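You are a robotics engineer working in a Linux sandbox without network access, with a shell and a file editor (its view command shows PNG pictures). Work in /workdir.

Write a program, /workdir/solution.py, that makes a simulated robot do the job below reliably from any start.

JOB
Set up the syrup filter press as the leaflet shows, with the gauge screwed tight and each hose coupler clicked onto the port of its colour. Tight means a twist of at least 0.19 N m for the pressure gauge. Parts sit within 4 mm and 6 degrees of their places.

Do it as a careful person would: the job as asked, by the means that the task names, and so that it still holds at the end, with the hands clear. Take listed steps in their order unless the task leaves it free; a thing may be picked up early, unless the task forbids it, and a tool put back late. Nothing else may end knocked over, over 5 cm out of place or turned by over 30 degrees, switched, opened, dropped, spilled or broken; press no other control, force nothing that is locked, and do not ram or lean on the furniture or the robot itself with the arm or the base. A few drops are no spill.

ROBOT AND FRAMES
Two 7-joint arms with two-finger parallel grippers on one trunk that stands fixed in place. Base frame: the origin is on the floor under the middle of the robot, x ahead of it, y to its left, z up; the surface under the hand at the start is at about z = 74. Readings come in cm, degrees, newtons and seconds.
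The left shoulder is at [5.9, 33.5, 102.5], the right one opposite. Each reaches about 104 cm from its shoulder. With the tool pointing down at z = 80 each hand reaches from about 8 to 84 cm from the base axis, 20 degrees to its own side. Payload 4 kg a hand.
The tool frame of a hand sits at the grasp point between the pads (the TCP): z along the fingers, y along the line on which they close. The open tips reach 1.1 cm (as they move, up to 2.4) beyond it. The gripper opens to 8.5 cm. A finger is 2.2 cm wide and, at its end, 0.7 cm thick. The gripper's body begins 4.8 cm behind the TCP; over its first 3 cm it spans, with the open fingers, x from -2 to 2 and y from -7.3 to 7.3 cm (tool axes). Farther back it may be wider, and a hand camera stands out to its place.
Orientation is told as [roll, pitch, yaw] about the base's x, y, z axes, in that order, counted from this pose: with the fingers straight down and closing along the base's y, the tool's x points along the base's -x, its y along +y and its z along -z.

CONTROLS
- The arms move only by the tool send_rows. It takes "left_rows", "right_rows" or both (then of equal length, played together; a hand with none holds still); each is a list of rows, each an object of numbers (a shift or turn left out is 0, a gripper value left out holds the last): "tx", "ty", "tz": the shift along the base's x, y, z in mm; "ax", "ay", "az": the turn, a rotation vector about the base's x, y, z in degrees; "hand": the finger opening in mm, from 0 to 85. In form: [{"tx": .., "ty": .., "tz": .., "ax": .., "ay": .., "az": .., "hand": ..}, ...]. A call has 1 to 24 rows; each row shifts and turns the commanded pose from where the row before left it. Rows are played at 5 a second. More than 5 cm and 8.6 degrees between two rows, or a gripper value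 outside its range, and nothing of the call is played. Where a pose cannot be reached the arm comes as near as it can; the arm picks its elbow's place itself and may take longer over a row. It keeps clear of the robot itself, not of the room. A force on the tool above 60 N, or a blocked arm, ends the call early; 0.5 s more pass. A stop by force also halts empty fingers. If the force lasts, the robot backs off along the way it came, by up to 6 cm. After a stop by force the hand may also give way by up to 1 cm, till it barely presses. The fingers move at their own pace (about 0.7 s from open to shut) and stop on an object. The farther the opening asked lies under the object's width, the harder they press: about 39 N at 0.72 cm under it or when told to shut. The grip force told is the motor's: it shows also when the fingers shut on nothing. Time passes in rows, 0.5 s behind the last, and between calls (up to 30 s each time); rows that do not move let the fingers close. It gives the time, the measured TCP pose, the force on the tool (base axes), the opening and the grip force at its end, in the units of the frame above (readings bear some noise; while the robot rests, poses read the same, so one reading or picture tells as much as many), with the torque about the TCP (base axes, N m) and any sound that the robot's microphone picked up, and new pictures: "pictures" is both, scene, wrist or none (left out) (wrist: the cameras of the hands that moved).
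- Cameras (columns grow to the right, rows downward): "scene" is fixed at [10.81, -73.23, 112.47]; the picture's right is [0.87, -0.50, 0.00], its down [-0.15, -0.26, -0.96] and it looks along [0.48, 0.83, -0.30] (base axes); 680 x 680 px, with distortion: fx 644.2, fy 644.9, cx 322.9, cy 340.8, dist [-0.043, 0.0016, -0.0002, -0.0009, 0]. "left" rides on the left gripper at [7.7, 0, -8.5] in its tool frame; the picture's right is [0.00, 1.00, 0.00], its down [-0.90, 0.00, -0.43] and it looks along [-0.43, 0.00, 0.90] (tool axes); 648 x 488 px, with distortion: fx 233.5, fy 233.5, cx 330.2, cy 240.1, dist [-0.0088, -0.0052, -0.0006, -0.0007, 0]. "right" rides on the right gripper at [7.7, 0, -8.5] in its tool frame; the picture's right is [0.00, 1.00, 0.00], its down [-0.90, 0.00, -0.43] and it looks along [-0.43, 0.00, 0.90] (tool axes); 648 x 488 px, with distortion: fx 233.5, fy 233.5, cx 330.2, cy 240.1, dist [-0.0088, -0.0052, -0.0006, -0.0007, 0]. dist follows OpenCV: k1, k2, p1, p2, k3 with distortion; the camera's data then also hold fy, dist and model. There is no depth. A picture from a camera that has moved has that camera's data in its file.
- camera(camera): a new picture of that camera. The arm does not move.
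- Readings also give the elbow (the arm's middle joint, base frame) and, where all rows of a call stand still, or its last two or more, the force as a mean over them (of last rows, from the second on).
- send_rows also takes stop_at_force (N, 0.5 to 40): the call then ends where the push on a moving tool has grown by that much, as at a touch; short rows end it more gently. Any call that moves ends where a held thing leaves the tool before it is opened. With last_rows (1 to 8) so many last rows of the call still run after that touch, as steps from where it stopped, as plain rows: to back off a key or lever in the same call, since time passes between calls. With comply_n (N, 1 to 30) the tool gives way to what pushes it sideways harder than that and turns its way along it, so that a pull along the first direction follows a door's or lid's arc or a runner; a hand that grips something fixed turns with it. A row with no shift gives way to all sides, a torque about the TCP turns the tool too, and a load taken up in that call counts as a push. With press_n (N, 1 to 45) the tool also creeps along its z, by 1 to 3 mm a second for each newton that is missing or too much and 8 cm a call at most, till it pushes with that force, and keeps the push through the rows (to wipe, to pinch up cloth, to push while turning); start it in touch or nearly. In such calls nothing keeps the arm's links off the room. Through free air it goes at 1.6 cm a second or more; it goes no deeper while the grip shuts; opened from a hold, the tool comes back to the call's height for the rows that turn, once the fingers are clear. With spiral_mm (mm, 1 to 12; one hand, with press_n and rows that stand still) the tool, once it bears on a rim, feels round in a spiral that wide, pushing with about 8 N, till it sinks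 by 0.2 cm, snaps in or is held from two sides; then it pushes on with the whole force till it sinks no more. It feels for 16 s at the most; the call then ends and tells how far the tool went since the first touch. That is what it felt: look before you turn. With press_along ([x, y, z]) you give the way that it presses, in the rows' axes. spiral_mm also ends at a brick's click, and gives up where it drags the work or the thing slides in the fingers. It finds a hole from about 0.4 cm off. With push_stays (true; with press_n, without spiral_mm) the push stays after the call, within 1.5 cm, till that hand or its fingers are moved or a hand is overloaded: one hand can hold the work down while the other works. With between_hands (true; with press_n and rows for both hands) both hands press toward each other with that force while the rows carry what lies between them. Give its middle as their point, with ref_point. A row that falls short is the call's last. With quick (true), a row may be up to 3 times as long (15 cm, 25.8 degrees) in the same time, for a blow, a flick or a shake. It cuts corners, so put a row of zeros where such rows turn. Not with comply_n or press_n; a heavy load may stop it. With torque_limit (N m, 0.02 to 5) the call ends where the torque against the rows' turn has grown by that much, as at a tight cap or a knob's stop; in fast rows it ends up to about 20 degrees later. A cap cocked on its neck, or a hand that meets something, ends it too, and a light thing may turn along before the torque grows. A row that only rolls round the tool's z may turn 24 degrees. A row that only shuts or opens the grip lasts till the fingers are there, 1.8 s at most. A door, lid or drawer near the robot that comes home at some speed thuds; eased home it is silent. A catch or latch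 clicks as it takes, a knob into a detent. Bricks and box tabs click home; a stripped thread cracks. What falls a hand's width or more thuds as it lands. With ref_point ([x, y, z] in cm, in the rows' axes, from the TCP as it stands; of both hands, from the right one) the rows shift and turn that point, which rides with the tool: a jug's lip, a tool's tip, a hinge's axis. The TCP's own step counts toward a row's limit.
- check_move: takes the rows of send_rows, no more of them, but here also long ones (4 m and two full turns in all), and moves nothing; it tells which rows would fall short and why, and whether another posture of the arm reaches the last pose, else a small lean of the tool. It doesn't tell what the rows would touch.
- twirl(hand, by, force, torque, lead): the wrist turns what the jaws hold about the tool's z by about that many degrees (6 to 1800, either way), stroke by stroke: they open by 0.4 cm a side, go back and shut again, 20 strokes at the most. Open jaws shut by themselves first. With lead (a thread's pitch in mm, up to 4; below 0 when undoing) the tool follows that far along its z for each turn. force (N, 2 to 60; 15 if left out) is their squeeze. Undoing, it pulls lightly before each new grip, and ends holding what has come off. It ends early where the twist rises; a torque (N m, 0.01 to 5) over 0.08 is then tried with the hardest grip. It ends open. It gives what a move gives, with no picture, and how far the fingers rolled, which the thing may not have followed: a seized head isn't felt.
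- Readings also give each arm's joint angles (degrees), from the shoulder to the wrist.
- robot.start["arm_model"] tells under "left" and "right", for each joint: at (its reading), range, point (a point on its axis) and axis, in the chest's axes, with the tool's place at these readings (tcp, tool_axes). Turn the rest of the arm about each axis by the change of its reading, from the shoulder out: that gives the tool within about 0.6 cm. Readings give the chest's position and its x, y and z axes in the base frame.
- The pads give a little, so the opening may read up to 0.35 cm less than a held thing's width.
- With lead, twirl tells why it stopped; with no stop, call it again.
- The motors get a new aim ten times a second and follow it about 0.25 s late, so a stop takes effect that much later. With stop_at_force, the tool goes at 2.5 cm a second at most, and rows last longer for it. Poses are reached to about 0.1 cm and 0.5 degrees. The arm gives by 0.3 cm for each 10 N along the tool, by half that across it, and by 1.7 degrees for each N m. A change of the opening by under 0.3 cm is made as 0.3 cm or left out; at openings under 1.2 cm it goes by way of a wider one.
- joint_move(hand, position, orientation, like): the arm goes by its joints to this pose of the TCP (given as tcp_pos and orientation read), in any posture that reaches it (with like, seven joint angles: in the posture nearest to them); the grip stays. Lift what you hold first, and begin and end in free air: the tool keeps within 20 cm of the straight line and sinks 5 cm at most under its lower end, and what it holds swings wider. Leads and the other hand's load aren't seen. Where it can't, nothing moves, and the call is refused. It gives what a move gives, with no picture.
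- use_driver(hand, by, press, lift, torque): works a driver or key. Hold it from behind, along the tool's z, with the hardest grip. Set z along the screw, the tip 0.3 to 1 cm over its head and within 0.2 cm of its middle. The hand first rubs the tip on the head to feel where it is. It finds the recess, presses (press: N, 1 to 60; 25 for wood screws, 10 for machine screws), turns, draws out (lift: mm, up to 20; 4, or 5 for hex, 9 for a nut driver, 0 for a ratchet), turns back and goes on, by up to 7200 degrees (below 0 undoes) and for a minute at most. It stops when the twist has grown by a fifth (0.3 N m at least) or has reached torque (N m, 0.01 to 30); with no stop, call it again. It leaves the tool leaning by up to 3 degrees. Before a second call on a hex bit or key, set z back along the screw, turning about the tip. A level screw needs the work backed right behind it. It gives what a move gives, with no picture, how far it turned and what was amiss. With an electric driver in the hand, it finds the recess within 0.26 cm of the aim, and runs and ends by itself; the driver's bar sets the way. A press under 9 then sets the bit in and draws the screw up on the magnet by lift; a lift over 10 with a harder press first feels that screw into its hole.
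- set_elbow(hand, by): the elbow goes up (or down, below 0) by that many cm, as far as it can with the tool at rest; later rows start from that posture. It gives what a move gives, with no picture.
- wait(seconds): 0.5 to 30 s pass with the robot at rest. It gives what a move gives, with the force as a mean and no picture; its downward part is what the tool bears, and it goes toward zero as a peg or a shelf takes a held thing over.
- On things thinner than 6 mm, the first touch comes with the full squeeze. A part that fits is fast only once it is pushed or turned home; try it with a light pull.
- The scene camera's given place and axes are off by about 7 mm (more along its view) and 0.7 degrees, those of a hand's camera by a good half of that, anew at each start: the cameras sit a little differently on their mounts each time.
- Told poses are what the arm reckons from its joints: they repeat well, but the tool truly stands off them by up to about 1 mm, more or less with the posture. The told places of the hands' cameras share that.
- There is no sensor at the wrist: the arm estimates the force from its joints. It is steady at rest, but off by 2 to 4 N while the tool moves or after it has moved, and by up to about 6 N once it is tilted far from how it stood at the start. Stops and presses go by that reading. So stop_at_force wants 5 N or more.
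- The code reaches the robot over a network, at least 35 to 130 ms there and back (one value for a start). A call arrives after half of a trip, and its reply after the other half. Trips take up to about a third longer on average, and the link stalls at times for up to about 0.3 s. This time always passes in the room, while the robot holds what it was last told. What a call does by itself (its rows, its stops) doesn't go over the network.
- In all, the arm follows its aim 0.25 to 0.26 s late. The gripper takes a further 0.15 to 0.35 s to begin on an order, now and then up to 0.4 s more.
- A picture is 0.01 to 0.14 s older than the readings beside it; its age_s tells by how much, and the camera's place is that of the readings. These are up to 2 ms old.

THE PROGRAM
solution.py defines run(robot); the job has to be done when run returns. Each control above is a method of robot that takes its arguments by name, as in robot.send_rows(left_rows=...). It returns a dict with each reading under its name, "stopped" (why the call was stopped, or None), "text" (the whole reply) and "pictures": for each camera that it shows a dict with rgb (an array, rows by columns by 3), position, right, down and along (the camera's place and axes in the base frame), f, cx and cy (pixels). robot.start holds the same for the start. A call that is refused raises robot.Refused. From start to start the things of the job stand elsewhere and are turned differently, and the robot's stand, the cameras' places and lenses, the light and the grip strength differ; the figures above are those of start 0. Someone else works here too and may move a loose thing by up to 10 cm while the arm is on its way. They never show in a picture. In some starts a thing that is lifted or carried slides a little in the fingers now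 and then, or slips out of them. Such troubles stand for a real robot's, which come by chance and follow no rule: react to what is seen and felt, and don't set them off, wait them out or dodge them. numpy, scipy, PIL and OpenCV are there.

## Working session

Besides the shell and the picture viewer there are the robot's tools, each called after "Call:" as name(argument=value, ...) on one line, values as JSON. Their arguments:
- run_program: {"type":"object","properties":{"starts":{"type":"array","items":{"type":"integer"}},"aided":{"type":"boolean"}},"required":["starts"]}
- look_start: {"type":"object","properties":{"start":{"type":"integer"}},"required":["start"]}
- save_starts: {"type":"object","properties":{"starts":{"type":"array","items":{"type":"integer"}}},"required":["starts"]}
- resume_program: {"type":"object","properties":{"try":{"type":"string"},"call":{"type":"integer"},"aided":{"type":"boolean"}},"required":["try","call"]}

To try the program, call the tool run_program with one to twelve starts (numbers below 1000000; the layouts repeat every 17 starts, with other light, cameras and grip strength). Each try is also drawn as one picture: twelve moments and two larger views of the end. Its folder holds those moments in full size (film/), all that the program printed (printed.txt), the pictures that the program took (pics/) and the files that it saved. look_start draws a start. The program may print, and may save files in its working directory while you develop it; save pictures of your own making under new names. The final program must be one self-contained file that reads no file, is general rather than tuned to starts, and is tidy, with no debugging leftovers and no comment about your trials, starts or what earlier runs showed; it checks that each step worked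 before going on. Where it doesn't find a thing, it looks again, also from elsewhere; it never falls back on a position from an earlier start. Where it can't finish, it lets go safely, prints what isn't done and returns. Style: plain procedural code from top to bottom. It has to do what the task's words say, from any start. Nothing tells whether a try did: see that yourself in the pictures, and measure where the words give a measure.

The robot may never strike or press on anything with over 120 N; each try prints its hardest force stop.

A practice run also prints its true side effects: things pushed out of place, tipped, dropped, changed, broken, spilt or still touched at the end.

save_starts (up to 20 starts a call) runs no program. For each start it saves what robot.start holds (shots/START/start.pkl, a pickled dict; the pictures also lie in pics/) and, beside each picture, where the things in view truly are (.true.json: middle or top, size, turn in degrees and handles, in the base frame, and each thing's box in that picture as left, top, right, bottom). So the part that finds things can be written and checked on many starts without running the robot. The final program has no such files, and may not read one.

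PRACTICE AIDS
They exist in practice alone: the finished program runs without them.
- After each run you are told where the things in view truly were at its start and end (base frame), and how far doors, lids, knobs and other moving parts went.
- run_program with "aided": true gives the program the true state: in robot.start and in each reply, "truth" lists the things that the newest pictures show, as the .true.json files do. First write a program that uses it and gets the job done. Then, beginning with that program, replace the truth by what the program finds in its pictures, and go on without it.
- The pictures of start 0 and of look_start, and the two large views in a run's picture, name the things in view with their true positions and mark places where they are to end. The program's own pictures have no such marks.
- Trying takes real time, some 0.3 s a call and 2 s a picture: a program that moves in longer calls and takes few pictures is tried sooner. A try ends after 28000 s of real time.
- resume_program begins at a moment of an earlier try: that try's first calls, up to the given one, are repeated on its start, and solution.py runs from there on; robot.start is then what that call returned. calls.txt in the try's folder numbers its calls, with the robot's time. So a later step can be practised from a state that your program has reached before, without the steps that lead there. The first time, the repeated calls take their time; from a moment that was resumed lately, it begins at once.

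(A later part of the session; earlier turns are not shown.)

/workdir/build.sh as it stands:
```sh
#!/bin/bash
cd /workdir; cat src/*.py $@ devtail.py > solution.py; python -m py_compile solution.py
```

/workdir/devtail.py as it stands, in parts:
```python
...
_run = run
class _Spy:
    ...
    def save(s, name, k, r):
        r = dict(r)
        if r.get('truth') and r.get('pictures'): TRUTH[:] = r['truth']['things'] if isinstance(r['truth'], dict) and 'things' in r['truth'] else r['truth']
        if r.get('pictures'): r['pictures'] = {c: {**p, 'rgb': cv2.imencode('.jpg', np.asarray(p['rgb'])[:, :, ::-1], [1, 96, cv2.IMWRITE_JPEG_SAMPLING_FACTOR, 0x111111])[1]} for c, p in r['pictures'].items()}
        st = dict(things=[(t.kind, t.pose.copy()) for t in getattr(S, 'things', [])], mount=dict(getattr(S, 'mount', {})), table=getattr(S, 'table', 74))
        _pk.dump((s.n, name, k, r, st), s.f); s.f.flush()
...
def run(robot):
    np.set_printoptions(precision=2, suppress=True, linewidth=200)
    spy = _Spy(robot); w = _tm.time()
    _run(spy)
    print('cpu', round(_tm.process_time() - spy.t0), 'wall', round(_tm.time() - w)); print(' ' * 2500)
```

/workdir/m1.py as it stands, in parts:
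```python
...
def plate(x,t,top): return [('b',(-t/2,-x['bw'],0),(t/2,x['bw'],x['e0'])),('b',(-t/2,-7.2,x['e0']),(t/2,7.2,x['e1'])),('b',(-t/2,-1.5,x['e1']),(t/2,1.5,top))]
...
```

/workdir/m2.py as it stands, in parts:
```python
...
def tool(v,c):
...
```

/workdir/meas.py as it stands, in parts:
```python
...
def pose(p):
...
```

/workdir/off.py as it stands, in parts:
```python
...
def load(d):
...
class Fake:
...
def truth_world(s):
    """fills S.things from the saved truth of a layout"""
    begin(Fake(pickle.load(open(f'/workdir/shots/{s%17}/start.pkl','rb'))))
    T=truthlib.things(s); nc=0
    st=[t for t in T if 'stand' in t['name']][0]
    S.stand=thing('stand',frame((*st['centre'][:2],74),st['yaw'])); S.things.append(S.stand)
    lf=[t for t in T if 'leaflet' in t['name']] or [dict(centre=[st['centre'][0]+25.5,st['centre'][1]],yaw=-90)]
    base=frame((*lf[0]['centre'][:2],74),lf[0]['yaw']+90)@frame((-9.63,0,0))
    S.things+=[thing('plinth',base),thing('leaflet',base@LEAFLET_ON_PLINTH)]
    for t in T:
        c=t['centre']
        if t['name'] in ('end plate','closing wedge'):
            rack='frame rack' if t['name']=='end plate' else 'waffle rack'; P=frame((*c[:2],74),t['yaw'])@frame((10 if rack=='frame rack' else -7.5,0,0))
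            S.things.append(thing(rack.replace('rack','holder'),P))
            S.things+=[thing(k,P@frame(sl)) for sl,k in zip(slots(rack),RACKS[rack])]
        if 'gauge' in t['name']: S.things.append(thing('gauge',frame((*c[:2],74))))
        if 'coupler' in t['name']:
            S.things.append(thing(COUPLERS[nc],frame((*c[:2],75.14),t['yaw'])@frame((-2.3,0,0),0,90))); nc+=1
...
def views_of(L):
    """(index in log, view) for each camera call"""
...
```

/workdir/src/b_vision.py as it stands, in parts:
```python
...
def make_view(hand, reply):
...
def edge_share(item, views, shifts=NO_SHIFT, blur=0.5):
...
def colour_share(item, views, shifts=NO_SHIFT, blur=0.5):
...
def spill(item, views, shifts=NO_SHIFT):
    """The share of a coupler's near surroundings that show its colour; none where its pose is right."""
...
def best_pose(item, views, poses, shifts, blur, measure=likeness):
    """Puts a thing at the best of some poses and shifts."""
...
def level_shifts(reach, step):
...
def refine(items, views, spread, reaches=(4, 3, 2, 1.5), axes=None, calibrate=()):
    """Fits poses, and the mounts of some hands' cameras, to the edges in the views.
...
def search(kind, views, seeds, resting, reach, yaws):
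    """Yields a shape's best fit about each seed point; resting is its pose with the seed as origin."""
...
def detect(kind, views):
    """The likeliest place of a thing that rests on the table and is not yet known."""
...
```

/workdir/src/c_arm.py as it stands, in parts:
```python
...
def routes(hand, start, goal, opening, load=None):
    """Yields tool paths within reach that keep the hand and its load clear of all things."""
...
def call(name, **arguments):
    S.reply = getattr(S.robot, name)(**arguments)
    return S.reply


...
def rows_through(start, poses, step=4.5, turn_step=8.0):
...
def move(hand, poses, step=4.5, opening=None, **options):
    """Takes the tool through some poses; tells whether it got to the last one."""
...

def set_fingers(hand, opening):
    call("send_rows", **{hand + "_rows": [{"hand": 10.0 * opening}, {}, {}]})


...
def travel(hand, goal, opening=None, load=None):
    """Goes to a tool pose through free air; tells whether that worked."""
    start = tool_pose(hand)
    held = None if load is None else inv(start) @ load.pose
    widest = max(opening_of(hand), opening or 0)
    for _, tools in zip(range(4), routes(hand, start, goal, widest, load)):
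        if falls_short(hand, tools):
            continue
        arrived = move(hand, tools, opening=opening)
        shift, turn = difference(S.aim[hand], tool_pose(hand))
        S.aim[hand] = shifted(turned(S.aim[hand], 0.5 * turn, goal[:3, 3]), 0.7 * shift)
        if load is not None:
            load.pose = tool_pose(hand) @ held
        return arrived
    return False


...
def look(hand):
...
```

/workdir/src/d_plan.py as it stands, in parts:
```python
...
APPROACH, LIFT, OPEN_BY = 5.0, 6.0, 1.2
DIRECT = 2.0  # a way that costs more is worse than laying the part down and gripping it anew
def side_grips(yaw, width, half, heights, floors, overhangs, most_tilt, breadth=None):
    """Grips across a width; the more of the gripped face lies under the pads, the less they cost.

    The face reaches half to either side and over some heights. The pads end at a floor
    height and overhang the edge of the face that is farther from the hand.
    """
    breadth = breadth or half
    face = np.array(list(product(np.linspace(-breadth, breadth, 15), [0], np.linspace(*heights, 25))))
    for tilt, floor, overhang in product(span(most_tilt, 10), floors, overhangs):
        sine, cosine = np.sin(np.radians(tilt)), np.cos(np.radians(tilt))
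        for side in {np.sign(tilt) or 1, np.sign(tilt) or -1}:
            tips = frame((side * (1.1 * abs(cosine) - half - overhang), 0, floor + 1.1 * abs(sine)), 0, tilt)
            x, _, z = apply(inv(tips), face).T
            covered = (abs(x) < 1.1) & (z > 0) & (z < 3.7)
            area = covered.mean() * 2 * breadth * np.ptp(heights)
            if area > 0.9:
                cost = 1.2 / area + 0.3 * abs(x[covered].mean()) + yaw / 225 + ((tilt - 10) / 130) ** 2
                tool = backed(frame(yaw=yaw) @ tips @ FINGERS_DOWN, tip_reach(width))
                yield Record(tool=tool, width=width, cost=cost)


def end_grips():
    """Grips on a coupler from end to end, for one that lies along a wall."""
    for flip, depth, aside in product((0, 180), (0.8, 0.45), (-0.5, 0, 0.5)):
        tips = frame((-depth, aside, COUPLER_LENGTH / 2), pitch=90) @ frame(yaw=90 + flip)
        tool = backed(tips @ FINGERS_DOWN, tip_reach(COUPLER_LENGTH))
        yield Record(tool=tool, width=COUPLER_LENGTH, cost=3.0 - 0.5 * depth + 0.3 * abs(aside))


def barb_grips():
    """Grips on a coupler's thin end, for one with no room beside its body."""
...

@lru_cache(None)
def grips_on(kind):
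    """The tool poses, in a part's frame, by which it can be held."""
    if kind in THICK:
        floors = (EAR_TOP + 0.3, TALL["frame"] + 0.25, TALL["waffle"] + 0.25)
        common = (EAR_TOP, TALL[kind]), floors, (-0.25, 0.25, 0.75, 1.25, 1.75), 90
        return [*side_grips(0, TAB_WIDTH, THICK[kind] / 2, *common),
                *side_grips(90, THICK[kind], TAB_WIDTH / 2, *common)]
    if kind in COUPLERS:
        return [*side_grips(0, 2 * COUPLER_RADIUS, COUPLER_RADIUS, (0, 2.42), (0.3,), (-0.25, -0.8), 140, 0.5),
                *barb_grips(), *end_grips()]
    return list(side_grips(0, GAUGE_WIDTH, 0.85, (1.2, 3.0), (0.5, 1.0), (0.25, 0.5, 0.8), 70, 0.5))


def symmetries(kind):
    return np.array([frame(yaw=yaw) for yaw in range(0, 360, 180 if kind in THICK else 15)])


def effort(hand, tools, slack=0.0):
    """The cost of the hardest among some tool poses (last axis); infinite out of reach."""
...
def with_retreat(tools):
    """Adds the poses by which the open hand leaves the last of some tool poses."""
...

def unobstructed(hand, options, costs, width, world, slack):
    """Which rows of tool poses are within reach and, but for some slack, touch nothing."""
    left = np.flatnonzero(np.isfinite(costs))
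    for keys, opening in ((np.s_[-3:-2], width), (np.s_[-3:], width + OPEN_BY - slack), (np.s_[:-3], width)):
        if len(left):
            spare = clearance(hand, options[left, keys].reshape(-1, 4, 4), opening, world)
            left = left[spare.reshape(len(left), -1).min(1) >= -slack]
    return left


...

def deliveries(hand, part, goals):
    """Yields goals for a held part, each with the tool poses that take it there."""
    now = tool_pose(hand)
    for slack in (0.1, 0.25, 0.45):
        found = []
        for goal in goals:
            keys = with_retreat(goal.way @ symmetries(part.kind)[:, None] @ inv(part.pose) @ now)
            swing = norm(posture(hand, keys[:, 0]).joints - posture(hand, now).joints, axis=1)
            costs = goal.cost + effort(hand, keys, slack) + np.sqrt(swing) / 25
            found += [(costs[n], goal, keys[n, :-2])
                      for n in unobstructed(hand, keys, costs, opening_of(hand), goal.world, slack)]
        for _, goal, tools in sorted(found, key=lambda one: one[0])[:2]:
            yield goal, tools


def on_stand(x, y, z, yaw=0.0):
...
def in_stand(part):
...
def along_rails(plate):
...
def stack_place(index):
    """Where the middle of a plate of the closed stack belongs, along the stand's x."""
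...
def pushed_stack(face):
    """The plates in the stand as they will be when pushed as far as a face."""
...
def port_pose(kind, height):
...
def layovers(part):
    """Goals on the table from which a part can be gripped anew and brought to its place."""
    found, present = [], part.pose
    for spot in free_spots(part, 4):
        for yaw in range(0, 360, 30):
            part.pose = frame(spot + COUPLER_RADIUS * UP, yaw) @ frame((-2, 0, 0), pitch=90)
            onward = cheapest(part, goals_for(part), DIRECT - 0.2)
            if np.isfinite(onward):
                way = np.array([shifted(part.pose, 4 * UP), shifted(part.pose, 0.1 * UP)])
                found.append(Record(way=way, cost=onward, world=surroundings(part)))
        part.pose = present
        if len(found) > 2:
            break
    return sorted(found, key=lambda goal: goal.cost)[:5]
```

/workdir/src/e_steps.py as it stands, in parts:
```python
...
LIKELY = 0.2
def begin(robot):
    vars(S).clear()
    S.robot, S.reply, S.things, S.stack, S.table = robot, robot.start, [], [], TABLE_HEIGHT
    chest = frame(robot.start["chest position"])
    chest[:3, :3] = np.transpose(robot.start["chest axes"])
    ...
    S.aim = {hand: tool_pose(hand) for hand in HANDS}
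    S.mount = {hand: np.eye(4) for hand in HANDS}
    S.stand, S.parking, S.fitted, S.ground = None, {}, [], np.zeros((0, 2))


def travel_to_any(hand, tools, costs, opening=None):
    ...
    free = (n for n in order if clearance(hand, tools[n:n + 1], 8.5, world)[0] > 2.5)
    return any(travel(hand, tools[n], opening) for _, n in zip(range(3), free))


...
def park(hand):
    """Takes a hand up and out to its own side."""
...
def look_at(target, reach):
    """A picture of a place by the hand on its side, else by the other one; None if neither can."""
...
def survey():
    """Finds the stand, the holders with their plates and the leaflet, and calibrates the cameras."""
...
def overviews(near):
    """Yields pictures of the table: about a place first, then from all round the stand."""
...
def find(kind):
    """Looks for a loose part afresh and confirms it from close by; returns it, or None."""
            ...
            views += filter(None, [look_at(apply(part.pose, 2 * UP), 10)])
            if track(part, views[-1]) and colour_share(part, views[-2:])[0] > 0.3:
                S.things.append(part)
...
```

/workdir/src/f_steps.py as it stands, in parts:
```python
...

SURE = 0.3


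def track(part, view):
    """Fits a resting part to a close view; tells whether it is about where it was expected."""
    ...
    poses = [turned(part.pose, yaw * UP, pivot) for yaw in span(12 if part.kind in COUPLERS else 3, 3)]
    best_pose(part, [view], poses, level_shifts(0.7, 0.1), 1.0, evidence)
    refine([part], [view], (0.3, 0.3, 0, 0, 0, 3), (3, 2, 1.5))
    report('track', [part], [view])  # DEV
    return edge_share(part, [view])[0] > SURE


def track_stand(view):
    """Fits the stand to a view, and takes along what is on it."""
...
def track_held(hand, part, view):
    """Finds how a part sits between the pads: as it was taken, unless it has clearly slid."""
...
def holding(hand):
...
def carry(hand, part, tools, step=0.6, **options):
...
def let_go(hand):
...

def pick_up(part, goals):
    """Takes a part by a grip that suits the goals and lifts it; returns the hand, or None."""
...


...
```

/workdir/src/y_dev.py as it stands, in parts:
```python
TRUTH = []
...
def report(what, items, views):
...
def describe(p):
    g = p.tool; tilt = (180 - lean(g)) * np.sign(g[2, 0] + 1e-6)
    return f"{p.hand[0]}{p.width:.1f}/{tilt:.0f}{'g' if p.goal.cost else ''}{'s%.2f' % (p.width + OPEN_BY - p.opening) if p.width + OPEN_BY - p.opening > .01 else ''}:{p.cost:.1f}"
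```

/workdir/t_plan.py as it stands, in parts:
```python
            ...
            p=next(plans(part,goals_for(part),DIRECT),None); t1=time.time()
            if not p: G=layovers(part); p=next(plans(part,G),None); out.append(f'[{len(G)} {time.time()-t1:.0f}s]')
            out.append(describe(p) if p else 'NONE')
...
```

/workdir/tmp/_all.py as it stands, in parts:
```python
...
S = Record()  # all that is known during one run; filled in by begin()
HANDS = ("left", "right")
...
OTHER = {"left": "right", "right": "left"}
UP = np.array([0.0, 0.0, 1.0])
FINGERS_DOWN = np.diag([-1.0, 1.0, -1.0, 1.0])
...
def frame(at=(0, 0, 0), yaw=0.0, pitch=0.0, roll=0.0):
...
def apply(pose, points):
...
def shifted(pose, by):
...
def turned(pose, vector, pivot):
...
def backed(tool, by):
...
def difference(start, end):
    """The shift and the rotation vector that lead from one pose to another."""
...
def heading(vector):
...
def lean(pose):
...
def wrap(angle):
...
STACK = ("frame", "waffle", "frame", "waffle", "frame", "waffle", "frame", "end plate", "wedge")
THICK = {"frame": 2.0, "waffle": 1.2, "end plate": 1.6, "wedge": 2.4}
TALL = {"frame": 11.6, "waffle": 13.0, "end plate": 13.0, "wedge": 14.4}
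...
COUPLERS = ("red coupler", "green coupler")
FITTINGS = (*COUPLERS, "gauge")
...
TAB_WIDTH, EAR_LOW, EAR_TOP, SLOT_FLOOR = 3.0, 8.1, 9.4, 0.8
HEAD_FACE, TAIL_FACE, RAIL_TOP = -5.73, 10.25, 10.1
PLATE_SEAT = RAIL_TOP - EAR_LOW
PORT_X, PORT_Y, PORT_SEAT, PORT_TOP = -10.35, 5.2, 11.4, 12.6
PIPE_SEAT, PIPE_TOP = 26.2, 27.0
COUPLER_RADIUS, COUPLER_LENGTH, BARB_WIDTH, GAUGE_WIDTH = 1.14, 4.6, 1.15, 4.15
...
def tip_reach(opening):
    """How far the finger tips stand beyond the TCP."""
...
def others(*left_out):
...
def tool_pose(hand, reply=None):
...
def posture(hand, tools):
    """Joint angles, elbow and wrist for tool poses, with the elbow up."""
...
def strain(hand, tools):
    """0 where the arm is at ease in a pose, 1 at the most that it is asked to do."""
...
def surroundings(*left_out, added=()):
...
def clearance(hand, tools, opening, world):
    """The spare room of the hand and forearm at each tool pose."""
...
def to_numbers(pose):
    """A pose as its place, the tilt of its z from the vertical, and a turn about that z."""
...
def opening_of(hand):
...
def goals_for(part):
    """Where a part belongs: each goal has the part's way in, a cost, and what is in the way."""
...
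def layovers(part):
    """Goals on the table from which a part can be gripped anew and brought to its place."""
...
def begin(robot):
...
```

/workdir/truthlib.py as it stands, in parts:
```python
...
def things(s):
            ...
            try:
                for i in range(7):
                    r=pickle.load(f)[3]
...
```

View /workdir/tmp/s.png

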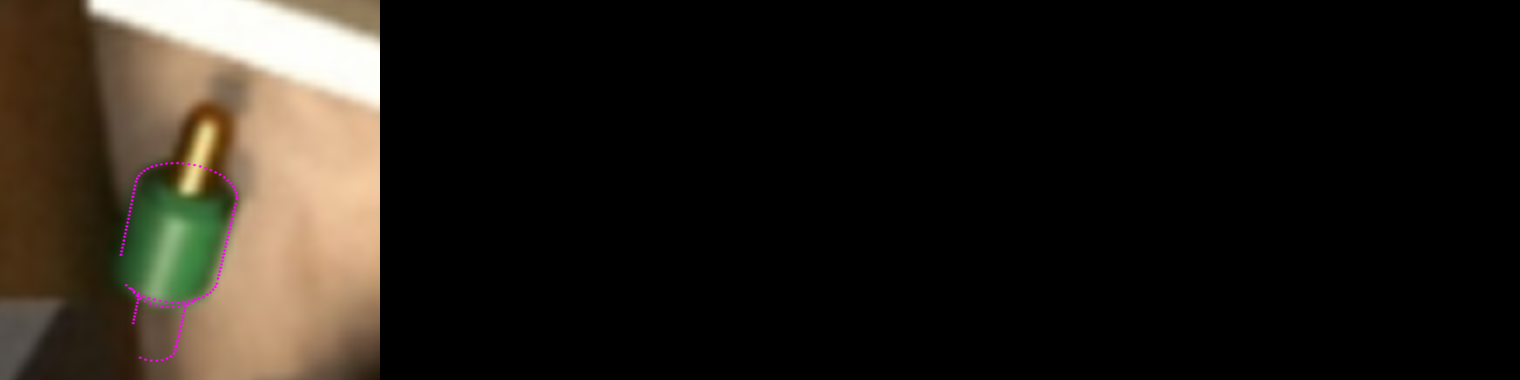

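```bash
cd /workdir && cat > t_detect.py <<'E'
from off import *
for d in sys.argv[1:]:
    L=load(d); s=int(d.split('start')[-1]); begin(Fake(L[0][3]))
    views=[make_view(h,L[0][3]) for h in HANDS]+[v for _,v in views_of(L[:12])[:2]]
    T=truthlib.things(s); out=[]; t0=time.time()
    for kind in ('stand','frame rack','waffle rack','leaflet'):
        it=detect(kind,views); S.things.append(it)
        if kind=='stand': S.stand=it
        if kind=='waffle rack': refine(S.things,views,(0.7,0.7,0,0,0,3),(14,8,5,3,2,1.5),calibrate=HANDS)
    for it,name,h in zip(S.things,('stand','holder','holder','leaflet'),(13.5,2.5,2.5,15)):
        c=apply(it.pose,h*UP); ts=[t for t in T if name in t['name']]
        t=min(ts,key=lambda t:norm(c-t['centre'])) if ts else None
        out.append(f"{it.kind[:6]} {it.score:.2f}>{edge_share(it,views)[0]:.2f} "+(f"{norm((c-t['centre'])[:2]):.1f} {wrap(heading(it.pose[:3,0])-t['yaw']):.0f}" if t else '?')+' |')
    print(d,*out,round(time.time()-t0))
E
./py t_detect.py 006_start1 006_start4 006_start16 007_start0 007_start4 013_start5 013_start12 013_start16
```

```text
006_start1 stand 0.50>0.70 0.1 0 | frame  0.37>0.62 0.1 -0 | waffle 0.47>0.61 0.0 -0 | leafle 0.80>0.80 2.1 90 | 8
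006_start4 stand 0.45>0.67 0.1 0 | frame  0.41>0.61 66.3 1 | waffle 0.42>0.61 0.1 -0 | leafle 0.85>0.85 ? | 9
006_start16 stand 0.33>0.70 0.1 -0 | frame  0.38>0.66 0.2 0 | waffle 0.39>0.64 0.1 0 | leafle 0.72>0.72 2.1 90 | 7
007_start0 stand 0.55>0.69 0.1 0 | frame  0.48>0.62 0.1 0 | waffle 0.35>0.64 0.0 0 | leafle 0.83>0.83 2.2 90 | 7
007_start4 stand 0.43>0.70 0.1 1 | frame  0.50>0.66 66.3 1 | waffle 0.41>0.63 0.1 -0 | leafle 0.82>0.82 ? | 8
013_start5 stand 0.61>0.69 0.1 -0 | frame  0.54>0.63 0.1 0 | waffle 0.38>0.62 0.0 0 | leafle 0.80>0.80 2.2 90 | 7
013_start12 stand 0.42>0.68 0.1 -0 | frame  0.40>0.65 66.0 -1 | waffle 0.36>0.63 0.1 -0 | leafle 0.90>0.90 ? | 7
013_start16 stand 0.32>0.69 0.1 -0 | frame  0.33>0.68 0.2 0 | waffle 0.41>0.65 0.1 0 | leafle 0.90>0.90 2.1 90 | 8
```

```bash
cd /workdir && python - <<'E'
p='src/d_plan.py'; s=open(p).read()
a=s.index("def end_grips("); b=s.index("@lru_cache(None)\ndef grips_on")
s=s[:a]+s[b:]
s=s.replace('''        return [*side_grips(0, 2 * COUPLER_RADIUS, COUPLER_RADIUS, (0, 2.42), (0.3,), (-0.25, -0.8), 140, 0.5),
                *barb_grips(), *end_grips()]
''','''        return list(side_grips(0, 2 * COUPLER_RADIUS, COUPLER_RADIUS, (0, 2.4), (0.3,), (-0.25, -0.8), 140, 0.5))
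''')
s=s.replace("yield Record(tool=tool, width=width, cost=cost)","yield Record(tool=tool, width=width, opening=width + OPEN_BY, slack=0.0, cost=cost)")
s=s.replace('''def symmetries(''','''def pinch_pose(width, middle, flip, roll, tilt, depth, along, aside):
    """A tool pose across a coupler's axis, or from end to end where the width is its length."""
    if width == COUPLER_LENGTH:
        tips = frame((0, along, middle), pitch=90 + tilt / 4) @ frame((0, 0, -depth), 90 + flip)
    else:
        tips = frame((0, 0, middle + along), pitch=90 + tilt) @ frame((0, aside, -depth), flip)
    return backed(frame(yaw=roll) @ tips @ FINGERS_DOWN, tip_reach(width))


def pinches(part):
    """Yields the roomiest finger tip grips on a coupler that lies in a corner, by a random search."""
    world, random = surroundings(part), np.random.default_rng(0)
    top = heading(part.pose[2, :2])
    low, high = np.array([[top - 50, -60, 0.3, -0.6, -0.3], [top + 50, 60, 0.9, 0.6, 0.3]])
    styles = (2 * COUPLER_RADIUS, 1.2), (BARB_WIDTH, 3.7), (COUPLER_LENGTH, COUPLER_LENGTH / 2)
    for (width, middle), hand, flip in product(styles, HANDS, (0, 180)):
        trials = random.uniform(low, high, (150, 5))
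        for scatter in (0.15, 0.1, 0.06, 0.04, 0.02, 0):
            tools = np.array([pinch_pose(width, middle, flip, *trial) for trial in trials])
            room = np.min([clearance(hand, backed(part.pose @ tools, by), width + 0.9, world) for by in (0, 2.5)], 0)
            costs = (3.0 - 4 * np.minimum(room, 0.3) - trials[:, 2] + abs(trials[:, 3:]) @ (0.3, 1)
                     + 10 * np.maximum(strain(hand, part.pose @ tools) - 0.85, 0))
            best = np.argsort(costs)[:10]
            jitter = random.normal(size=(60, 5)) * (high - low) * scatter
            trials = np.vstack([trials[best], np.clip(trials[random.choice(best, 60)] + jitter, low, high)])
        if room[best[0]] > -0.5:
            yield Record(tool=tools[best[0]], width=width, opening=width + 0.9, cost=costs[best[0]],
                         slack=max(0.05 - room[best[0]], 0))


def symmetries(''')
a=s.index("def unobstructed("); b=s.index("def deliveries(")
s=s[:a]+'''def unobstructed(hand, options, costs, width, opening, world, slack):
    """Which rows of tool poses are within reach and, but for some slack, touch nothing."""
    left = np.flatnonzero(np.isfinite(costs))
    for keys, gap in ((np.s_[-3:-2], width), (np.s_[-3:], opening), (np.s_[:-3], width)):
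        if len(left):
            spare = clearance(hand, options[left, keys].reshape(-1, 4, 4), gap, world)
            left = left[spare.reshape(len(left), -1).min(1) >= -slack]
    return left


def plans(part, goals, most=20.0, grips=None):
    """Yields ways to take a part and set it at one of the goals, the cheapest first, up to a cost."""
    world, turns, grips = surroundings(part), symmetries(part.kind), grips or grips_on(part.kind)
    tools = np.array([grip.tool for grip in grips])[:, None, None]
    taking = np.array([shifted(part.pose, LIFT * UP), part.pose])
    keys = [with_retreat(way @ turns[:, None] @ tools) for way in [taking] + [goal.way for goal in goals]]
    efforts = {hand: [effort(hand, options) for options in keys] for hand in HANDS}
    queue = [(grip.cost + goal.cost + efforts[hand][0][g].min() + efforts[hand][n][g].min(), hand, g, n, ())
             for hand, (g, grip), (n, goal) in product(HANDS, enumerate(grips), enumerate(goals, 1))]

    @lru_cache(None)
    def free(hand, g, n):
        return unobstructed(hand, keys[n][g], efforts[hand][n][g], grips[g].width, grips[g].opening,
                            goals[n - 1].world if n else world, grips[g].slack)

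    heapify(queue)
    while queue and queue[0][0] < most:
        cost, hand, g, n, checked = heappop(queue)
        grip, goal = grips[g], goals[n - 1]
        if checked:
            yield Record(hand=hand, grip=grip, tool=turns[checked[0]] @ grip.tool, goal=goal, cost=cost)
        elif len(free(hand, g, 0)) and len(free(hand, g, n)):
            firsts, lasts = free(hand, g, 0), free(hand, g, n)
            swing = (posture(hand, keys[0][g][firsts, 0]).joints[:, None]
                     - posture(hand, keys[n][g][lasts, 0]).joints)
            total = efforts[hand][0][g][firsts, None] + efforts[hand][n][g][lasts] + norm(swing, axis=2) / 1000
            heappush(queue, (grip.cost + goal.cost + total.min(), hand, g, n, (firsts[total.min(1).argmin()],)))


def cheapest(part, goals, most):
    return next((plan.cost for plan in plans(part, goals, most)), np.inf)


'''+s[b:]
s=s.replace('''    now = tool_pose(hand)
    for slack''','''    now, width = tool_pose(hand), opening_of(hand)
    for slack''').replace("unobstructed(hand, keys, costs, opening_of(hand), goal.world, slack)","unobstructed(hand, keys, costs, width, width + OPEN_BY, goal.world, slack)")
open(p,'w').write(s)
p='src/y_dev.py'; s=open(p).read()
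s=s[:s.index("    return f\"{p.hand")]+'''    return f"{p.hand[0]}{p.grip.width:.1f}/{tilt:.0f}{'g' if p.goal.cost else ''}{'s%.2f' % p.grip.slack if p.grip.slack else ''}:{p.cost:.1f}"
'''
open(p,'w').write(s)
p='t_plan.py'; s=open(p).read()
s=s.replace("p=next(plans(part,G),None);","p=next(plans(part,G),None) or next(plans(part,G,grips=list(pinches(part))),None);")
open(p,'w').write(s)
p='truthlib.py'; s=open(p).read()
s=s.replace("for i in range(7):","for i in range(22):")
open(p,'w').write(s)
E
(./py t_plan.py 5 6 11 > tmp/a.txt &  ./py t_plan.py 12 14 16 > tmp/b.txt; wait); cat tmp/a.txt tmp/b.txt
```

```text
5 | l2.3/-70:1.3 l2.3/-70:1.3 [5 16s] r2.3/79gs0.20:5.6 [5 16s] r2.3/79gs0.20:5.3 | l4.2/10:0.7 36
6 | [5 13s] l4.6/82gs0.06:4.0 [5 13s] l4.6/82gs0.06:3.9 l2.3/-80:1.3 l2.3/-80:1.2 | l4.2/10:0.7 29
11 | [5 15s] l1.1/-91g:3.7 [5 15s] l1.1/-91g:3.6 l2.3/-70:1.2 r2.3/50:1.1 | r4.2/10:0.8 34
12 2=r1.2/20:1.3 3=l2.0/20g:2.1>r3.0/50:0.7 4=r3.0/50:1.7 5=l3.0/30g:2.3>r3.0/50:0.7 6=r3.0/70:1.2 7=l3.0/30g:2.3>r3.0/50:0.7 8=l3.0/30:1.1 | [5 14s] r4.6/86g:3.9 [5 12s] r4.6/86g:3.9 r2.3/-90:1.3 [5 2s] l2.3/100g:2.1 | l4.2/20:0.8 33
14 | [5 12s] l4.6/91g:2.4 [5 13s] l4.6/91g:2.4 [5 3s] l2.3/110g:2.7 [5 3s] l2.3/110g:2.7 | r4.2/30:0.8 35
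16 | l2.3/-90:1.8 l2.3/80:1.5 [5 13s] r1.1/-81gs0.23:5.1 [5 13s] r1.1/-81gs0.23:5.1 | l4.2/-40:0.9 29
```

```bash
cd /workdir && ./py - <<'E'
from off import *
for s in (5,16):
    truth_world(s)
    for k in STACK:
        part=[t for t in others(*S.stack) if t.kind==k][0]; part.pose=goals_for(part)[0].way[-1]; S.stack.append(part)
    part=max([t for t in S.things if t.kind in COUPLERS],key=lambda t:t.pose[0,3]); w=surroundings(part)
    for g in pinches(part):
        T=part.pose@g.tool
        print(s,g.width,round(g.cost,2),round(g.slack,2),[ (clearance(h,[T,backed(T,5),shifted(T,6*UP)],g.opening,w),strain(h,T).round(1)) for h in HANDS])
E
```

```text
5 2.28 4.77 0.53 [(array([-0.48,  1.33, -0.16]), np.float64(0.8)), (array([-0.48,  1.33, -0.16]), np.float64(1.5))]
5 2.28 3.59 0.2 [(array([-0.15,  1.52,  0.51]), np.float64(1.8)), (array([-0.15,  1.52,  0.51]), np.float64(0.8))]
5 1.15 4.22 0.37 [(array([-0.32,  1.84,  0.93]), np.float64(0.8)), (array([-0.32,  1.84,  0.93]), np.float64(1.3))]
5 1.15 3.98 0.39 [(array([-0.34,  1.79,  0.88]), np.float64(0.8)), (array([-0.34,  1.79,  0.88]), np.float64(1.3))]
5 1.15 2.24 0 [(array([0.21, 2.62, 1.25]), np.float64(2.2)), (array([0.21, 2.62, 1.25]), np.float64(0.6))]
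5 1.15 3.75 0.27 [(array([-0.22,  2.24,  1.26]), np.float64(1.3)), (array([-0.22,  2.24,  1.26]), np.float64(0.8))]
16 1.15 3.93 0.4 [(array([-0.35,  1.93,  0.04]), np.float64(0.8)), (array([-0.35,  1.93,  0.04]), np.float64(1.7))]
16 1.15 4.32 0.38 [(array([-0.33,  0.6 ,  0.21]), np.float64(0.8)), (array([-0.33,  0.6 ,  0.21]), np.float64(0.7))]
16 1.15 3.56 0.23 [(array([-0.18,  0.93,  0.24]), np.float64(1.5)), (array([-0.18,  0.93,  0.24]), np.float64(0.6))]
16 4.6 4.22 0.45 [(array([-0.4 ,  0.89, -0.31]), np.float64(0.9)), (array([-0.4 ,  0.89, -0.31]), np.float64(1.0))]
16 4.6 4.26 0.49 [(array([-0.44,  0.98, -0.43]), np.float64(1.5)), (array([-0.44,  0.98, -0.43]), np.float64(0.8))]
16 4.6 4.32 0.46 [(array([-0.41,  0.86, -0.33]), np.float64(1.5)), (array([-0.41,  0.86, -0.33]), np.float64(0.9))]
```

```bash
cd /workdir && sed -i 's/    return sorted(found, key=lambda goal: goal.cost)\[:5\]/    return found/; s/        if len(found) > 2:/        if len(found) > 7:/' src/d_plan.py && (./py t_plan.py 5 6 11 > tmp/a.txt &  ./py t_plan.py 12 14 16 > tmp/b.txt; wait); cat tmp/a.txt tmp/b.txt | sed 's/.*[0-9] | \[/[/'
```

```text
5 | l2.3/-70:1.3 l2.3/-70:1.3 [11 18s] r2.3/79gs0.20:5.4 [8 20s] r2.3/79gs0.20:5.3 | l4.2/10:0.7 41
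[9 14s] l4.6/82gs0.06:4.0 [12 14s] l4.6/82gs0.06:3.9 l2.3/-80:1.3 l2.3/-80:1.2 | l4.2/10:0.7 31
[8 16s] l1.1/-91g:3.7 [11 17s] l1.1/-91g:3.6 l2.3/-70:1.2 r2.3/50:1.1 | r4.2/10:0.8 37
[12 15s] r4.6/86g:3.9 [12 14s] r4.6/86g:3.9 r2.3/-90:1.3 [12 2s] l2.3/100g:2.1 | l4.2/20:0.8 36
[9 14s] l4.6/91g:2.4 [12 15s] l4.6/91g:2.4 [9 3s] l2.3/110g:2.7 [12 3s] l2.3/110g:2.7 | r4.2/30:0.8 40
16 | l2.3/-90:1.8 l2.3/80:1.5 [10 15s] r1.1/-81gs0.23:5.1 [10 15s] r1.1/-81gs0.23:5.1 | l4.2/-40:0.9 33
```

```bash
cd /workdir && python - <<'E'
p='src/d_plan.py'; s=open(p).read()
s=s.replace('''            room = np.min([clearance(hand, backed(part.pose @ tools, by), width + 0.9, world) for by in (0, 2.5)], 0)
''','''            room = np.min([clearance(hand, part.pose @ tools, gap, world) for gap in (width, width + 0.9)], 0)
''')
open(p,'w').write(s)
E
(./py t_plan.py 5 6 > tmp/a.txt &  ./py t_plan.py 11 16 > tmp/b.txt; wait); cat tmp/a.txt tmp/b.txt
```

```text
5 | l2.3/-70:1.3 l2.3/-70:1.3 [11 17s] r2.3/78gs0.15:5.3 [8 18s] r2.3/78gs0.15:5.2 | l4.2/10:0.7 38
6 | [9 14s] l4.6/82gs0.02:4.0 [12 14s] l4.6/82gs0.02:4.0 l2.3/-80:1.3 l2.3/-80:1.2 | l4.2/10:0.7 32
11 | [8 16s] l1.1/-91g:3.7 [11 16s] l1.1/-91g:3.6 l2.3/-70:1.2 r2.3/50:1.1 | r4.2/10:0.8 37
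16 | l2.3/-90:1.8 l2.3/80:1.5 [10 15s] r1.1/-73gs0.32:5.3 [10 15s] r1.1/-73gs0.32:5.3 | l4.2/-40:0.9 32
```

```bash
cd /workdir && ./py - <<'E'
from off import *
for s in (5,):
    truth_world(s)
    for k in STACK:
        part=[t for t in others(*S.stack) if t.kind==k][0]; part.pose=goals_for(part)[0].way[-1]; S.stack.append(part)
    part=max([t for t in S.things if t.kind in COUPLERS],key=lambda t:t.pose[0,3]); w=surroundings(part)
    G=layovers(part); print([(to_numbers(g.way[-1])[[0,1,5]].round(),round(g.cost,1)) for g in G])
    for g in pinches(part):
        T=part.pose@g.tool
        print(s,g.width,round(g.cost,2),round(g.slack,2),[ (clearance(h,[T,backed(T,5),shifted(T,6*UP)],g.width,w),strain(h,np.array([T,backed(T,5),shifted(T,6*UP)])).round(1)) for h in HANDS[1:]],cheapest(part,G,0) and [round(p.cost,1) for p in plans(part,G,grips=[g])][:2])
E
```

```text
[(array([ 34., -30.,  30.]), np.float64(1.4)), (array([ 34., -30.,  60.]), np.float64(1.2)), (array([ 36., -31.,  90.]), np.float64(1.2)), (array([ 36., -30., 120.]), np.float64(1.3)), (array([ 37., -30., 150.]), np.float64(1.2)), (array([ 38., -29., 180.]), np.float64(1.2)), (array([  37.,  -28., -150.]), np.float64(1.7)), (array([ 36., -27., -90.]), np.float64(1.2))]
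5 2.28 3.43 0.15 [(array([-0.01,  1.58,  0.52]), array([0.8, 0.6, 0.7]))] [np.float64(5.2), np.float64(5.4)]
5 1.15 4.28 0.41 [(array([-0.21,  1.86,  1.12]), array([1.6, 1.7, 1.5]))] [np.float64(6.0), np.float64(6.1)]
5 1.15 4.19 0.37 [(array([-0.24,  1.93,  1.22]), array([1.5, 1.3, 1.2]))] [np.float64(5.9), np.float64(5.9)]
5 1.15 2.35 0 [(array([0.26, 2.76, 1.69]), array([0.7, 0.9, 1. ]))] []
5 1.15 3.63 0.24 [(array([-0.04,  2.47,  1.43]), array([0.8, 0.9, 0.9]))] [np.float64(5.6), np.float64(5.8)]
```

```bash
cd /workdir && python - <<'E'
p='src/d_plan.py'; s=open(p).read()
a=s.index("            room = np.min([clearance(hand, part.pose @ tools"); b=s.index("            best = np.argsort(costs)[:10]")
s=s[:a]+'''            placed = part.pose @ tools
            room = np.min([clearance(hand, placed, gap, world) for gap in (width, width + 0.9)], 0)
            hardest = strain(hand, np.array([placed, backed(placed, APPROACH), shifted(placed, LIFT * UP)])).max(0)
            costs = (3.0 - 4 * np.minimum(room, 0.3) - trials[:, 2] + abs(trials[:, 3:]) @ (0.3, 1)
                     + 20 * np.maximum(hardest - 0.9, 0))
'''+s[b:]
open(p,'w').write(s)
E
(./py t_plan.py 5 > tmp/a.txt &  ./py t_plan.py 12 > tmp/b.txt; wait); cat tmp/a.txt tmp/b.txt
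```

```text
5 | l2.3/-70:1.3 l2.3/-70:1.3 [11 17s] r1.1/84g:4.5 [8 18s] r1.1/84g:4.4 | l4.2/10:0.7 38
12 2=r1.2/20:1.3 3=l2.0/20g:2.1>r3.0/50:0.7 4=r3.0/50:1.7 5=l3.0/30g:2.3>r3.0/50:0.7 6=r3.0/70:1.2 7=l3.0/30g:2.3>r3.0/50:0.7 8=l3.0/30:1.1 | [12 15s] r4.6/88g:3.8 [12 14s] r4.6/88g:3.8 r2.3/-90:1.3 [12 2s] l2.3/100g:2.1 | l4.2/20:0.8 35
```

```bash
cd /workdir && python - <<'E'
p='src/f_steps.py'; s=open(p).read()
s=s.replace("    best_pose(part, [view], poses, level_shifts(0.7, 0.1), 1.0, evidence)\n    refine([part], [view], (0.3, 0.3, 0, 0, 0, 3)","    best_pose(part, [view], poses, level_shifts(0.7, 0.1), 1.0, evidence if part.kind == \"gauge\" else likeness)\n    refine([part], [view], (0.3, 0.3, 0, 0, 0, 3)")
s=s.replace("    return edge_share(part, [view])[0] > SURE\n","    return is_seen(part, view)\n")
s=s.replace('''SURE = 0.3


''','''def is_seen(part, view):
    """Whether a close view shows a part as its pose says."""
    if part.kind in COUPLERS:
        return (edge_share(part, [view])[0] > 0.2 and colour_share(part, [view])[0] > 0.6
                and spill(part, [view])[0] < (0.15 if part.pose[2, 3] < S.table + 5 else 1))
    return edge_share(part, [view])[0] > 0.35


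''')
s=s[:s.index("def pick_up(")]+'''def grasp(part, goals, grips=None):
    """Closes a hand on a part by a grip that suits one of the goals; returns the hand, or None."""
    for plan in islice(plans(part, goals, grips=grips), 6):
        hand, grip = plan.hand, plan.grip
        print('PLAN', part.kind, describe(plan))  # DEV
        park(OTHER[hand])
        if travel(hand, backed(part.pose @ plan.tool, APPROACH), grip.opening):
            break
    else:
        return None
    if not track(part, look(hand)):
        return None
    tool, part.source = part.pose @ plan.tool, part.pose
    move(hand, [backed(tool, APPROACH - 1), tool], 0.5, stop_at_force=10)
    if norm(difference(tool, tool_pose(hand))[0]) < 0.3:
        set_fingers(hand, 0)
        if abs(opening_of(hand) - grip.width) < 0.45:
            off_middle = apply(inv(plan.tool), COUPLER_LENGTH / 2 * UP)[1]
            part.pose = shifted(part.pose, -off_middle * tool[:3, 1])
            return hand
        set_fingers(hand, grip.opening)
    move(hand, [backed(tool, APPROACH)], 1.0)
    return None


def pick_up(part, goals, grips=None):
    hand = grasp(part, goals, grips)
    if hand:
        carry(hand, part, [shifted(S.aim[hand], LIFT * UP)], 1.0)
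    return hand if hand and holding(hand) else None


def bring_over(hand, part, make_goals):
    """Carries a part over a goal and lines it up by sight; returns the tool's way in, or None."""
    for attempt in range(5):
        for tools in deliveries(hand, part, make_goals(part)):
            shift, turn = difference(tool_pose(hand), tools[0])
            if attempt and norm(shift) < 0.8 and norm(turn) < 4:
                return tools
            if travel(hand, tools[0], load=part) or not holding(hand):
                break
        else:
            break
        if not holding(hand):
            break
        view = look(hand)
        track_held(hand, part, view)
        track_stand(view)
    return None


def set_down(hand, part, goals):
    """Lays a held part down at one of some goals; tells whether the hand is free."""
    tools = bring_over(hand, part, lambda _: goals)
    if tools is not None:
        carry(hand, part, tools, 0.4, stop_at_force=8)
        let_go(hand)
    return not holding(hand)


def put_back(hand, part):
    way = np.array([shifted(part.source, LIFT * UP), part.source])
    return set_down(hand, part, [Record(way=way, cost=0, world=surroundings(part))])


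def insert(hand, part, enter):
    """Brings a held part to its place and sets it in by a given means, in up to three goes."""
    for _ in range(3):
        tools = bring_over(hand, part, goals_for)
        if tools is None:
            break
        if enter(hand, part, tools):
            return holding(hand)
        carry(hand, part, [shifted(S.aim[hand], (tools[0][2, 3] - S.aim[hand][2, 3]) * UP)])
    if holding(hand):
        put_back(hand, part)
    return False


def push_down(hand, force, rows=8 * [{}], **options):
    call("send_rows", **{hand + "_rows": rows}, press_n=force, press_along=[0, 0, -1], **options)
    S.aim[hand] = tool_pose(hand)


# ---------------------------------------------------------------- plates

def plate_offsets(plate, index):
    """How far a plate is from its place in the stack: along the rails, across or up, and in degrees."""
    x, y, z = apply(in_stand(plate), (0, 0, TALL[plate.kind] / 2)) - (0, 0, PLATE_SEAT + TALL[plate.kind] / 2)
    yaw = wrap(2 * heading(in_stand(plate)[:3, 0])) / 2
    return abs(x - stack_place(index)), np.hypot(y, z), np.hypot(yaw, lean(plate.pose))


def is_hanging(plate):
    along, across, angle = plate_offsets(plate, len(S.stack))
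    return along < TAIL_FACE - HEAD_FACE and across < 1 and angle < 12


def is_home(plate, index):
    along, across, angle = plate_offsets(plate, index)
    return np.hypot(along, across) < 0.3 and angle < 4


def lower_plate(hand, plate, tools):
    carry(hand, plate, tools[:2], stop_at_force=8)
    if tool_pose(hand)[2, 3] > tools[1][2, 3] + 0.3:
        return False
    carry(hand, plate, tools[2:], 0.3, stop_at_force=8)
    return True


def slide_home(hand, plate):
    """Takes a plate that hangs on the rails along them to the stack."""
    way = goals_for(plate)[0].way[1:] @ frame(yaw=0 if in_stand(plate)[0, 0] > 0 else 180)
    carry(hand, plate, [shifted(S.aim[hand], 0.25 * UP), *way[1:] @ inv(plate.pose) @ tool_pose(hand)],
          0.3, stop_at_force=8)


def hang_plate(plate):
    """One go at hanging a plate against the stack; tells whether it is then seen there."""
    if is_hanging(plate):
        hand = grasp(plate, goals_for(plate)[:1])
        if hand:
            slide_home(hand, plate)
    else:
        hand = pick_up(plate, goals_for(plate))
        hand = hand if hand and insert(hand, plate, lower_plate) else None
    if not hand:
        return False
    let_go(hand)
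    view = look(hand)
    S.fitted.append(plate)
    track_stand(view)
    S.fitted.pop()
    refine([plate], [view], (0.3, 0.3, 0.1, 2, 2, 2), (4, 3, 2, 1.5), plate.pose @ frame((0, 0, EAR_LOW)))
    report('placed', [plate], [view])  # DEV
    if not (is_seen(plate, view) and is_home(plate, len(S.stack))):
        return False
    for earlier, pushed in zip(S.stack, pushed_stack(along_rails(plate) - THICK[plate.kind] / 2)):
        earlier.pose = pushed.pose
    S.stack.append(plate)
    return True


# ---------------------------------------------------------------- couplers

def lay_over(part):
    """Moves a part to where it can be gripped well, unless it lies so; tells whether it had to."""
    if cheapest(part, goals_for(part), DIRECT) < DIRECT:
        return False
    goals = layovers(part)
    grips = None if cheapest(part, goals, 20) < 20 else list(pinches(part))
    if next(plans(part, goals, grips=grips), None) is None:
        return False
    hand = pick_up(part, goals, grips)
    if hand and not set_down(hand, part, goals):
        put_back(hand, part)
    return True


def click_on(hand, coupler, tools):
    """Sets a coupler on its port and presses harder and harder till it clicks."""
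    S.sounds.clear()
    seat = tools[-1][2, 3]
    carry(hand, coupler, [tools[0], shifted(tools[-1], -0.4 * UP)], 0.2, stop_at_force=6)
    held = inv(tool_pose(hand)) @ coupler.pose
    if tool_pose(hand)[2, 3] > seat + 0.75:
        push_down(hand, 15, spiral_mm=6)
    for force in (20, 28, 36, 45):
        if "snap" not in S.sounds and abs(tool_pose(hand)[2, 3] - seat) < 0.75 and holding(hand):
            push_down(hand, force)
    coupler.pose = tool_pose(hand) @ held
    return "snap" in S.sounds


def fit_coupler(coupler):
    """One go at clicking a coupler onto its port; tells whether it clicked and is seen there."""
    hand = None if lay_over(coupler) else pick_up(coupler, goals_for(coupler))
    if not (hand and insert(hand, coupler, click_on)):
        return False
    let_go(hand)
    view = look(hand)
    track_stand(view)
    coupler.pose = port_pose(coupler.kind, PORT_SEAT)
    refine([coupler], [view], (0.1, 0.1, 0.1, 1, 1, 0), (3, 2))
    report('placed', [coupler], [view])  # DEV
    if is_seen(coupler, view):
        S.fitted.append(coupler)
    return is_seen(coupler, view)


# ---------------------------------------------------------------- gauge

THREAD_PITCH, TIGHT = 0.15, 0.19


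def pipe_turn(tool, angle):
    """A tool pose, turned about the pipe and lowered or raised as the thread leads."""
    return shifted(turned(tool, angle * UP, on_stand(PORT_X, 0, 0)[:3, 3]), THREAD_PITCH * angle / 360 * UP)


def stroke_angles(hand, gauge, tool):
    """The angles, in tightening order, through which the hand is free to turn about the pipe."""
    ends = []
    for side in (1, -1):
        angles = side * np.arange(6, 85, 6)
        tools = np.array([pipe_turn(tool, angle) for angle in angles])
        free = (strain(hand, tools) < 0.9) & (clearance(hand, tools, GAUGE_WIDTH + OPEN_BY, surroundings(gauge)) > 0.3)
        ends.append(side * max(30, 6 * np.cumprod(free).sum()))
    return np.linspace(*ends, int(np.ceil((ends[0] - ends[1]) / 7.5)) + 1)


def start_thread(hand, gauge, tools):
    """Sets the gauge on the pipe, turns it under a light push, and tells by a pull whether it has caught."""
    angles = stroke_angles(hand, gauge, tools[-1])
    carry(hand, gauge, [pipe_turn(tools[0], angle) for angle in np.linspace(0, angles[0], 12)])
    seated = pipe_turn(tools[-1], angles[0])
    carry(hand, gauge, [seated], 0.15, stop_at_force=6)
    held, touch = inv(tool_pose(hand)) @ gauge.pose, S.aim[hand]
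    if touch[2, 3] > seated[2, 3] + 1.3:
        return False
    push_down(hand, 6, rows_through(touch, [pipe_turn(touch, angle - angles[0]) for angle in angles[1:]]))
    gauge.pose, turned_in = tool_pose(hand) @ held, S.aim[hand]
    if carry(hand, gauge, [shifted(turned_in, 0.8 * UP)], 0.08, stop_at_force=7):
        return False
    carry(hand, gauge, [turned_in])
    gauge.stroke = [pipe_turn(shifted(turned_in, -0.15 * UP), angle - angles[-1]) for angle in angles]
    return True


def release_twist(hand):
    """Opens the fingers and tells the twist that they bore."""
    twist = S.reply[hand + "_wrist_torque"][2]
    set_fingers(hand, GAUGE_WIDTH + 1.0)
    return twist - S.reply[hand + "_wrist_torque"][2]


def screw_in(hand, stroke):
    """Turns the gauge stroke by stroke till it has twice in a row borne well over the twist that is asked."""
    borne = [0, release_twist(hand)]
    for _ in range(int(2500 / (7.5 * len(stroke))) + 6):
        here = np.argmin([norm(difference(S.aim[hand], tool)[1]) for tool in stroke])
        move(hand, stroke[here::-1])
        take_up_drift(hand)
        set_fingers(hand, 0)
        if abs(opening_of(hand) - GAUGE_WIDTH) > 0.45:
            return False
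        if borne[-1] > 1.5 * TIGHT:
            move(hand, [pipe_turn(stroke[0], -angle) for angle in range(2, 25, 2)], torque_limit=0.7)
        else:
            move(hand, stroke[1:], torque_limit=0.6)
        borne.append(release_twist(hand))
        print('twist', round(borne[-1], 2))  # DEV
        if borne[-2] > 1.5 * TIGHT and borne[-1] > 2 * TIGHT:
            return True
    return False


def fit_gauge(gauge):
    """One go at screwing the gauge onto its pipe; tells whether it is tight."""
    hand = pick_up(gauge, goals_for(gauge))
    if not (hand and insert(hand, gauge, start_thread)):
        return False
    tight = screw_in(hand, gauge.stroke)
    set_fingers(hand, GAUGE_WIDTH + 1.0)
    move(hand, [backed(S.aim[hand], APPROACH)], 1.0)
    gauge.pose = on_stand(PORT_X, 0, PIPE_SEAT)
    report('placed', [gauge], [look(hand)])  # DEV
    if tight:
        S.fitted.append(gauge)
    return tight


# ---------------------------------------------------------------- the job

def find_plate(kind, last):
    if last is None:
        return min([t for t in others(*S.stack) if t.kind == kind], key=lambda t: norm(in_stand(t)[:3, 3]))
    if is_hanging(last):
        return last
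    view = look_at(apply(last.source if hasattr(last, 'source') else last.pose, 14 * UP), 12)
    for view in islice(overviews(last.pose[:3, 3]), 2):
        pass
    return last if view and track(last, view) else None


def install(kind):
    step = hang_plate if kind in THICK else fit_coupler if kind in COUPLERS else fit_gauge
    part = None
    for _ in range(6):
        part = find_plate(kind, part) if kind in THICK else find(kind)
        if part is None:
            return False
        if step(part):
            return True
        print('AGAIN', kind)  # DEV
    return False


def run(robot):
    begin(robot)
    survey()
    for kind in (*STACK, *FITTINGS):
        if not install(kind):
            print("Not done:", kind)
            break
    for hand in HANDS:
        park(hand)
'''
open(p,'w').write(s)
p='src/d_plan.py'; s=open(p).read()
s=s.replace('''    """Yields goals for a held part, each with the tool poses that take it there."""''','''    """Yields the tool poses that take a held part to one of the goals, the cheapest first."""''')
s=s.replace("found += [(costs[n], goal, keys[n, :-2])","found += [(costs[n], keys[n, :-2])").replace('''        for _, goal, tools in sorted(found, key=lambda one: one[0])[:2]:
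            yield goal, tools''','''        for _, tools in sorted(found, key=lambda one: one[0])[:2]:
            yield tools''')
open(p,'w').write(s)
p='src/c_arm.py'; s=open(p).read()
s=s.replace('''    S.reply = getattr(S.robot, name)(**arguments)
''','''    S.reply = getattr(S.robot, name)(**arguments)
    S.sounds.update(sound for sound in ("snap", "thud") if sound in str(S.reply.get("heard")))
''')
s=s.replace('''        shift, turn = difference(S.aim[hand], tool_pose(hand))
        S.aim[hand] = shifted(turned(S.aim[hand], 0.5 * turn, goal[:3, 3]), 0.7 * shift)
''','''        take_up_drift(hand)
''')
s=s.replace('''def set_fingers(''','''def take_up_drift(hand):
    """Draws the pose that is held to be commanded toward the measured one; for use in free air."""
    shift, turn = difference(S.aim[hand], tool_pose(hand))
    S.aim[hand] = shifted(turned(S.aim[hand], 0.5 * turn, S.aim[hand][:3, 3]), 0.7 * shift)


def set_fingers(''')
s=s.replace("for _, tools in zip(range(4), routes(hand, start, goal, widest, load)):","for tools in islice(routes(hand, start, goal, widest, load), 4):")
open(p,'w').write(s)
p='src/e_steps.py'; s=open(p).read()
s=s.replace("S.stand, S.parking, S.fitted, S.ground = None, {}, [], np.zeros((0, 2))","S.stand, S.parking, S.fitted, S.ground, S.sounds = None, {}, [], np.zeros((0, 2)), set()")
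s=s.replace('''            if track(part, views[-1]) and colour_share(part, views[-2:])[0] > 0.3:''','''            part = detect(kind, views[-2:])
            if part and part.score > LIKELY and track(part, views[-1]):''')
s=s.replace("for _, n in zip(range(3), free))","for n in islice(free, 3))")
open(p,'w').write(s)
p='devtail.py'; s=open(p).read()
s=s.replace("    _run(spy)\n","    _run(spy)\n    spy.camera(camera='scene'); judge()\n")
s=s.replace("""        if r.get('truth') and r.get('pictures'): TRUTH[:] = r['truth']['things'] if isinstance(r['truth'], dict) and 'things' in r['truth'] else r['truth']""","""        if r.get('truth') and r.get('pictures'): TRUTH[:] = r['truth']""")
open(p,'w').write(s)
p='src/y_dev.py'; s=open(p).read()
s+='''def judge():
    pass
'''
open(p,'w').write(s)
E
./build.sh
```

```text
(no output)
```

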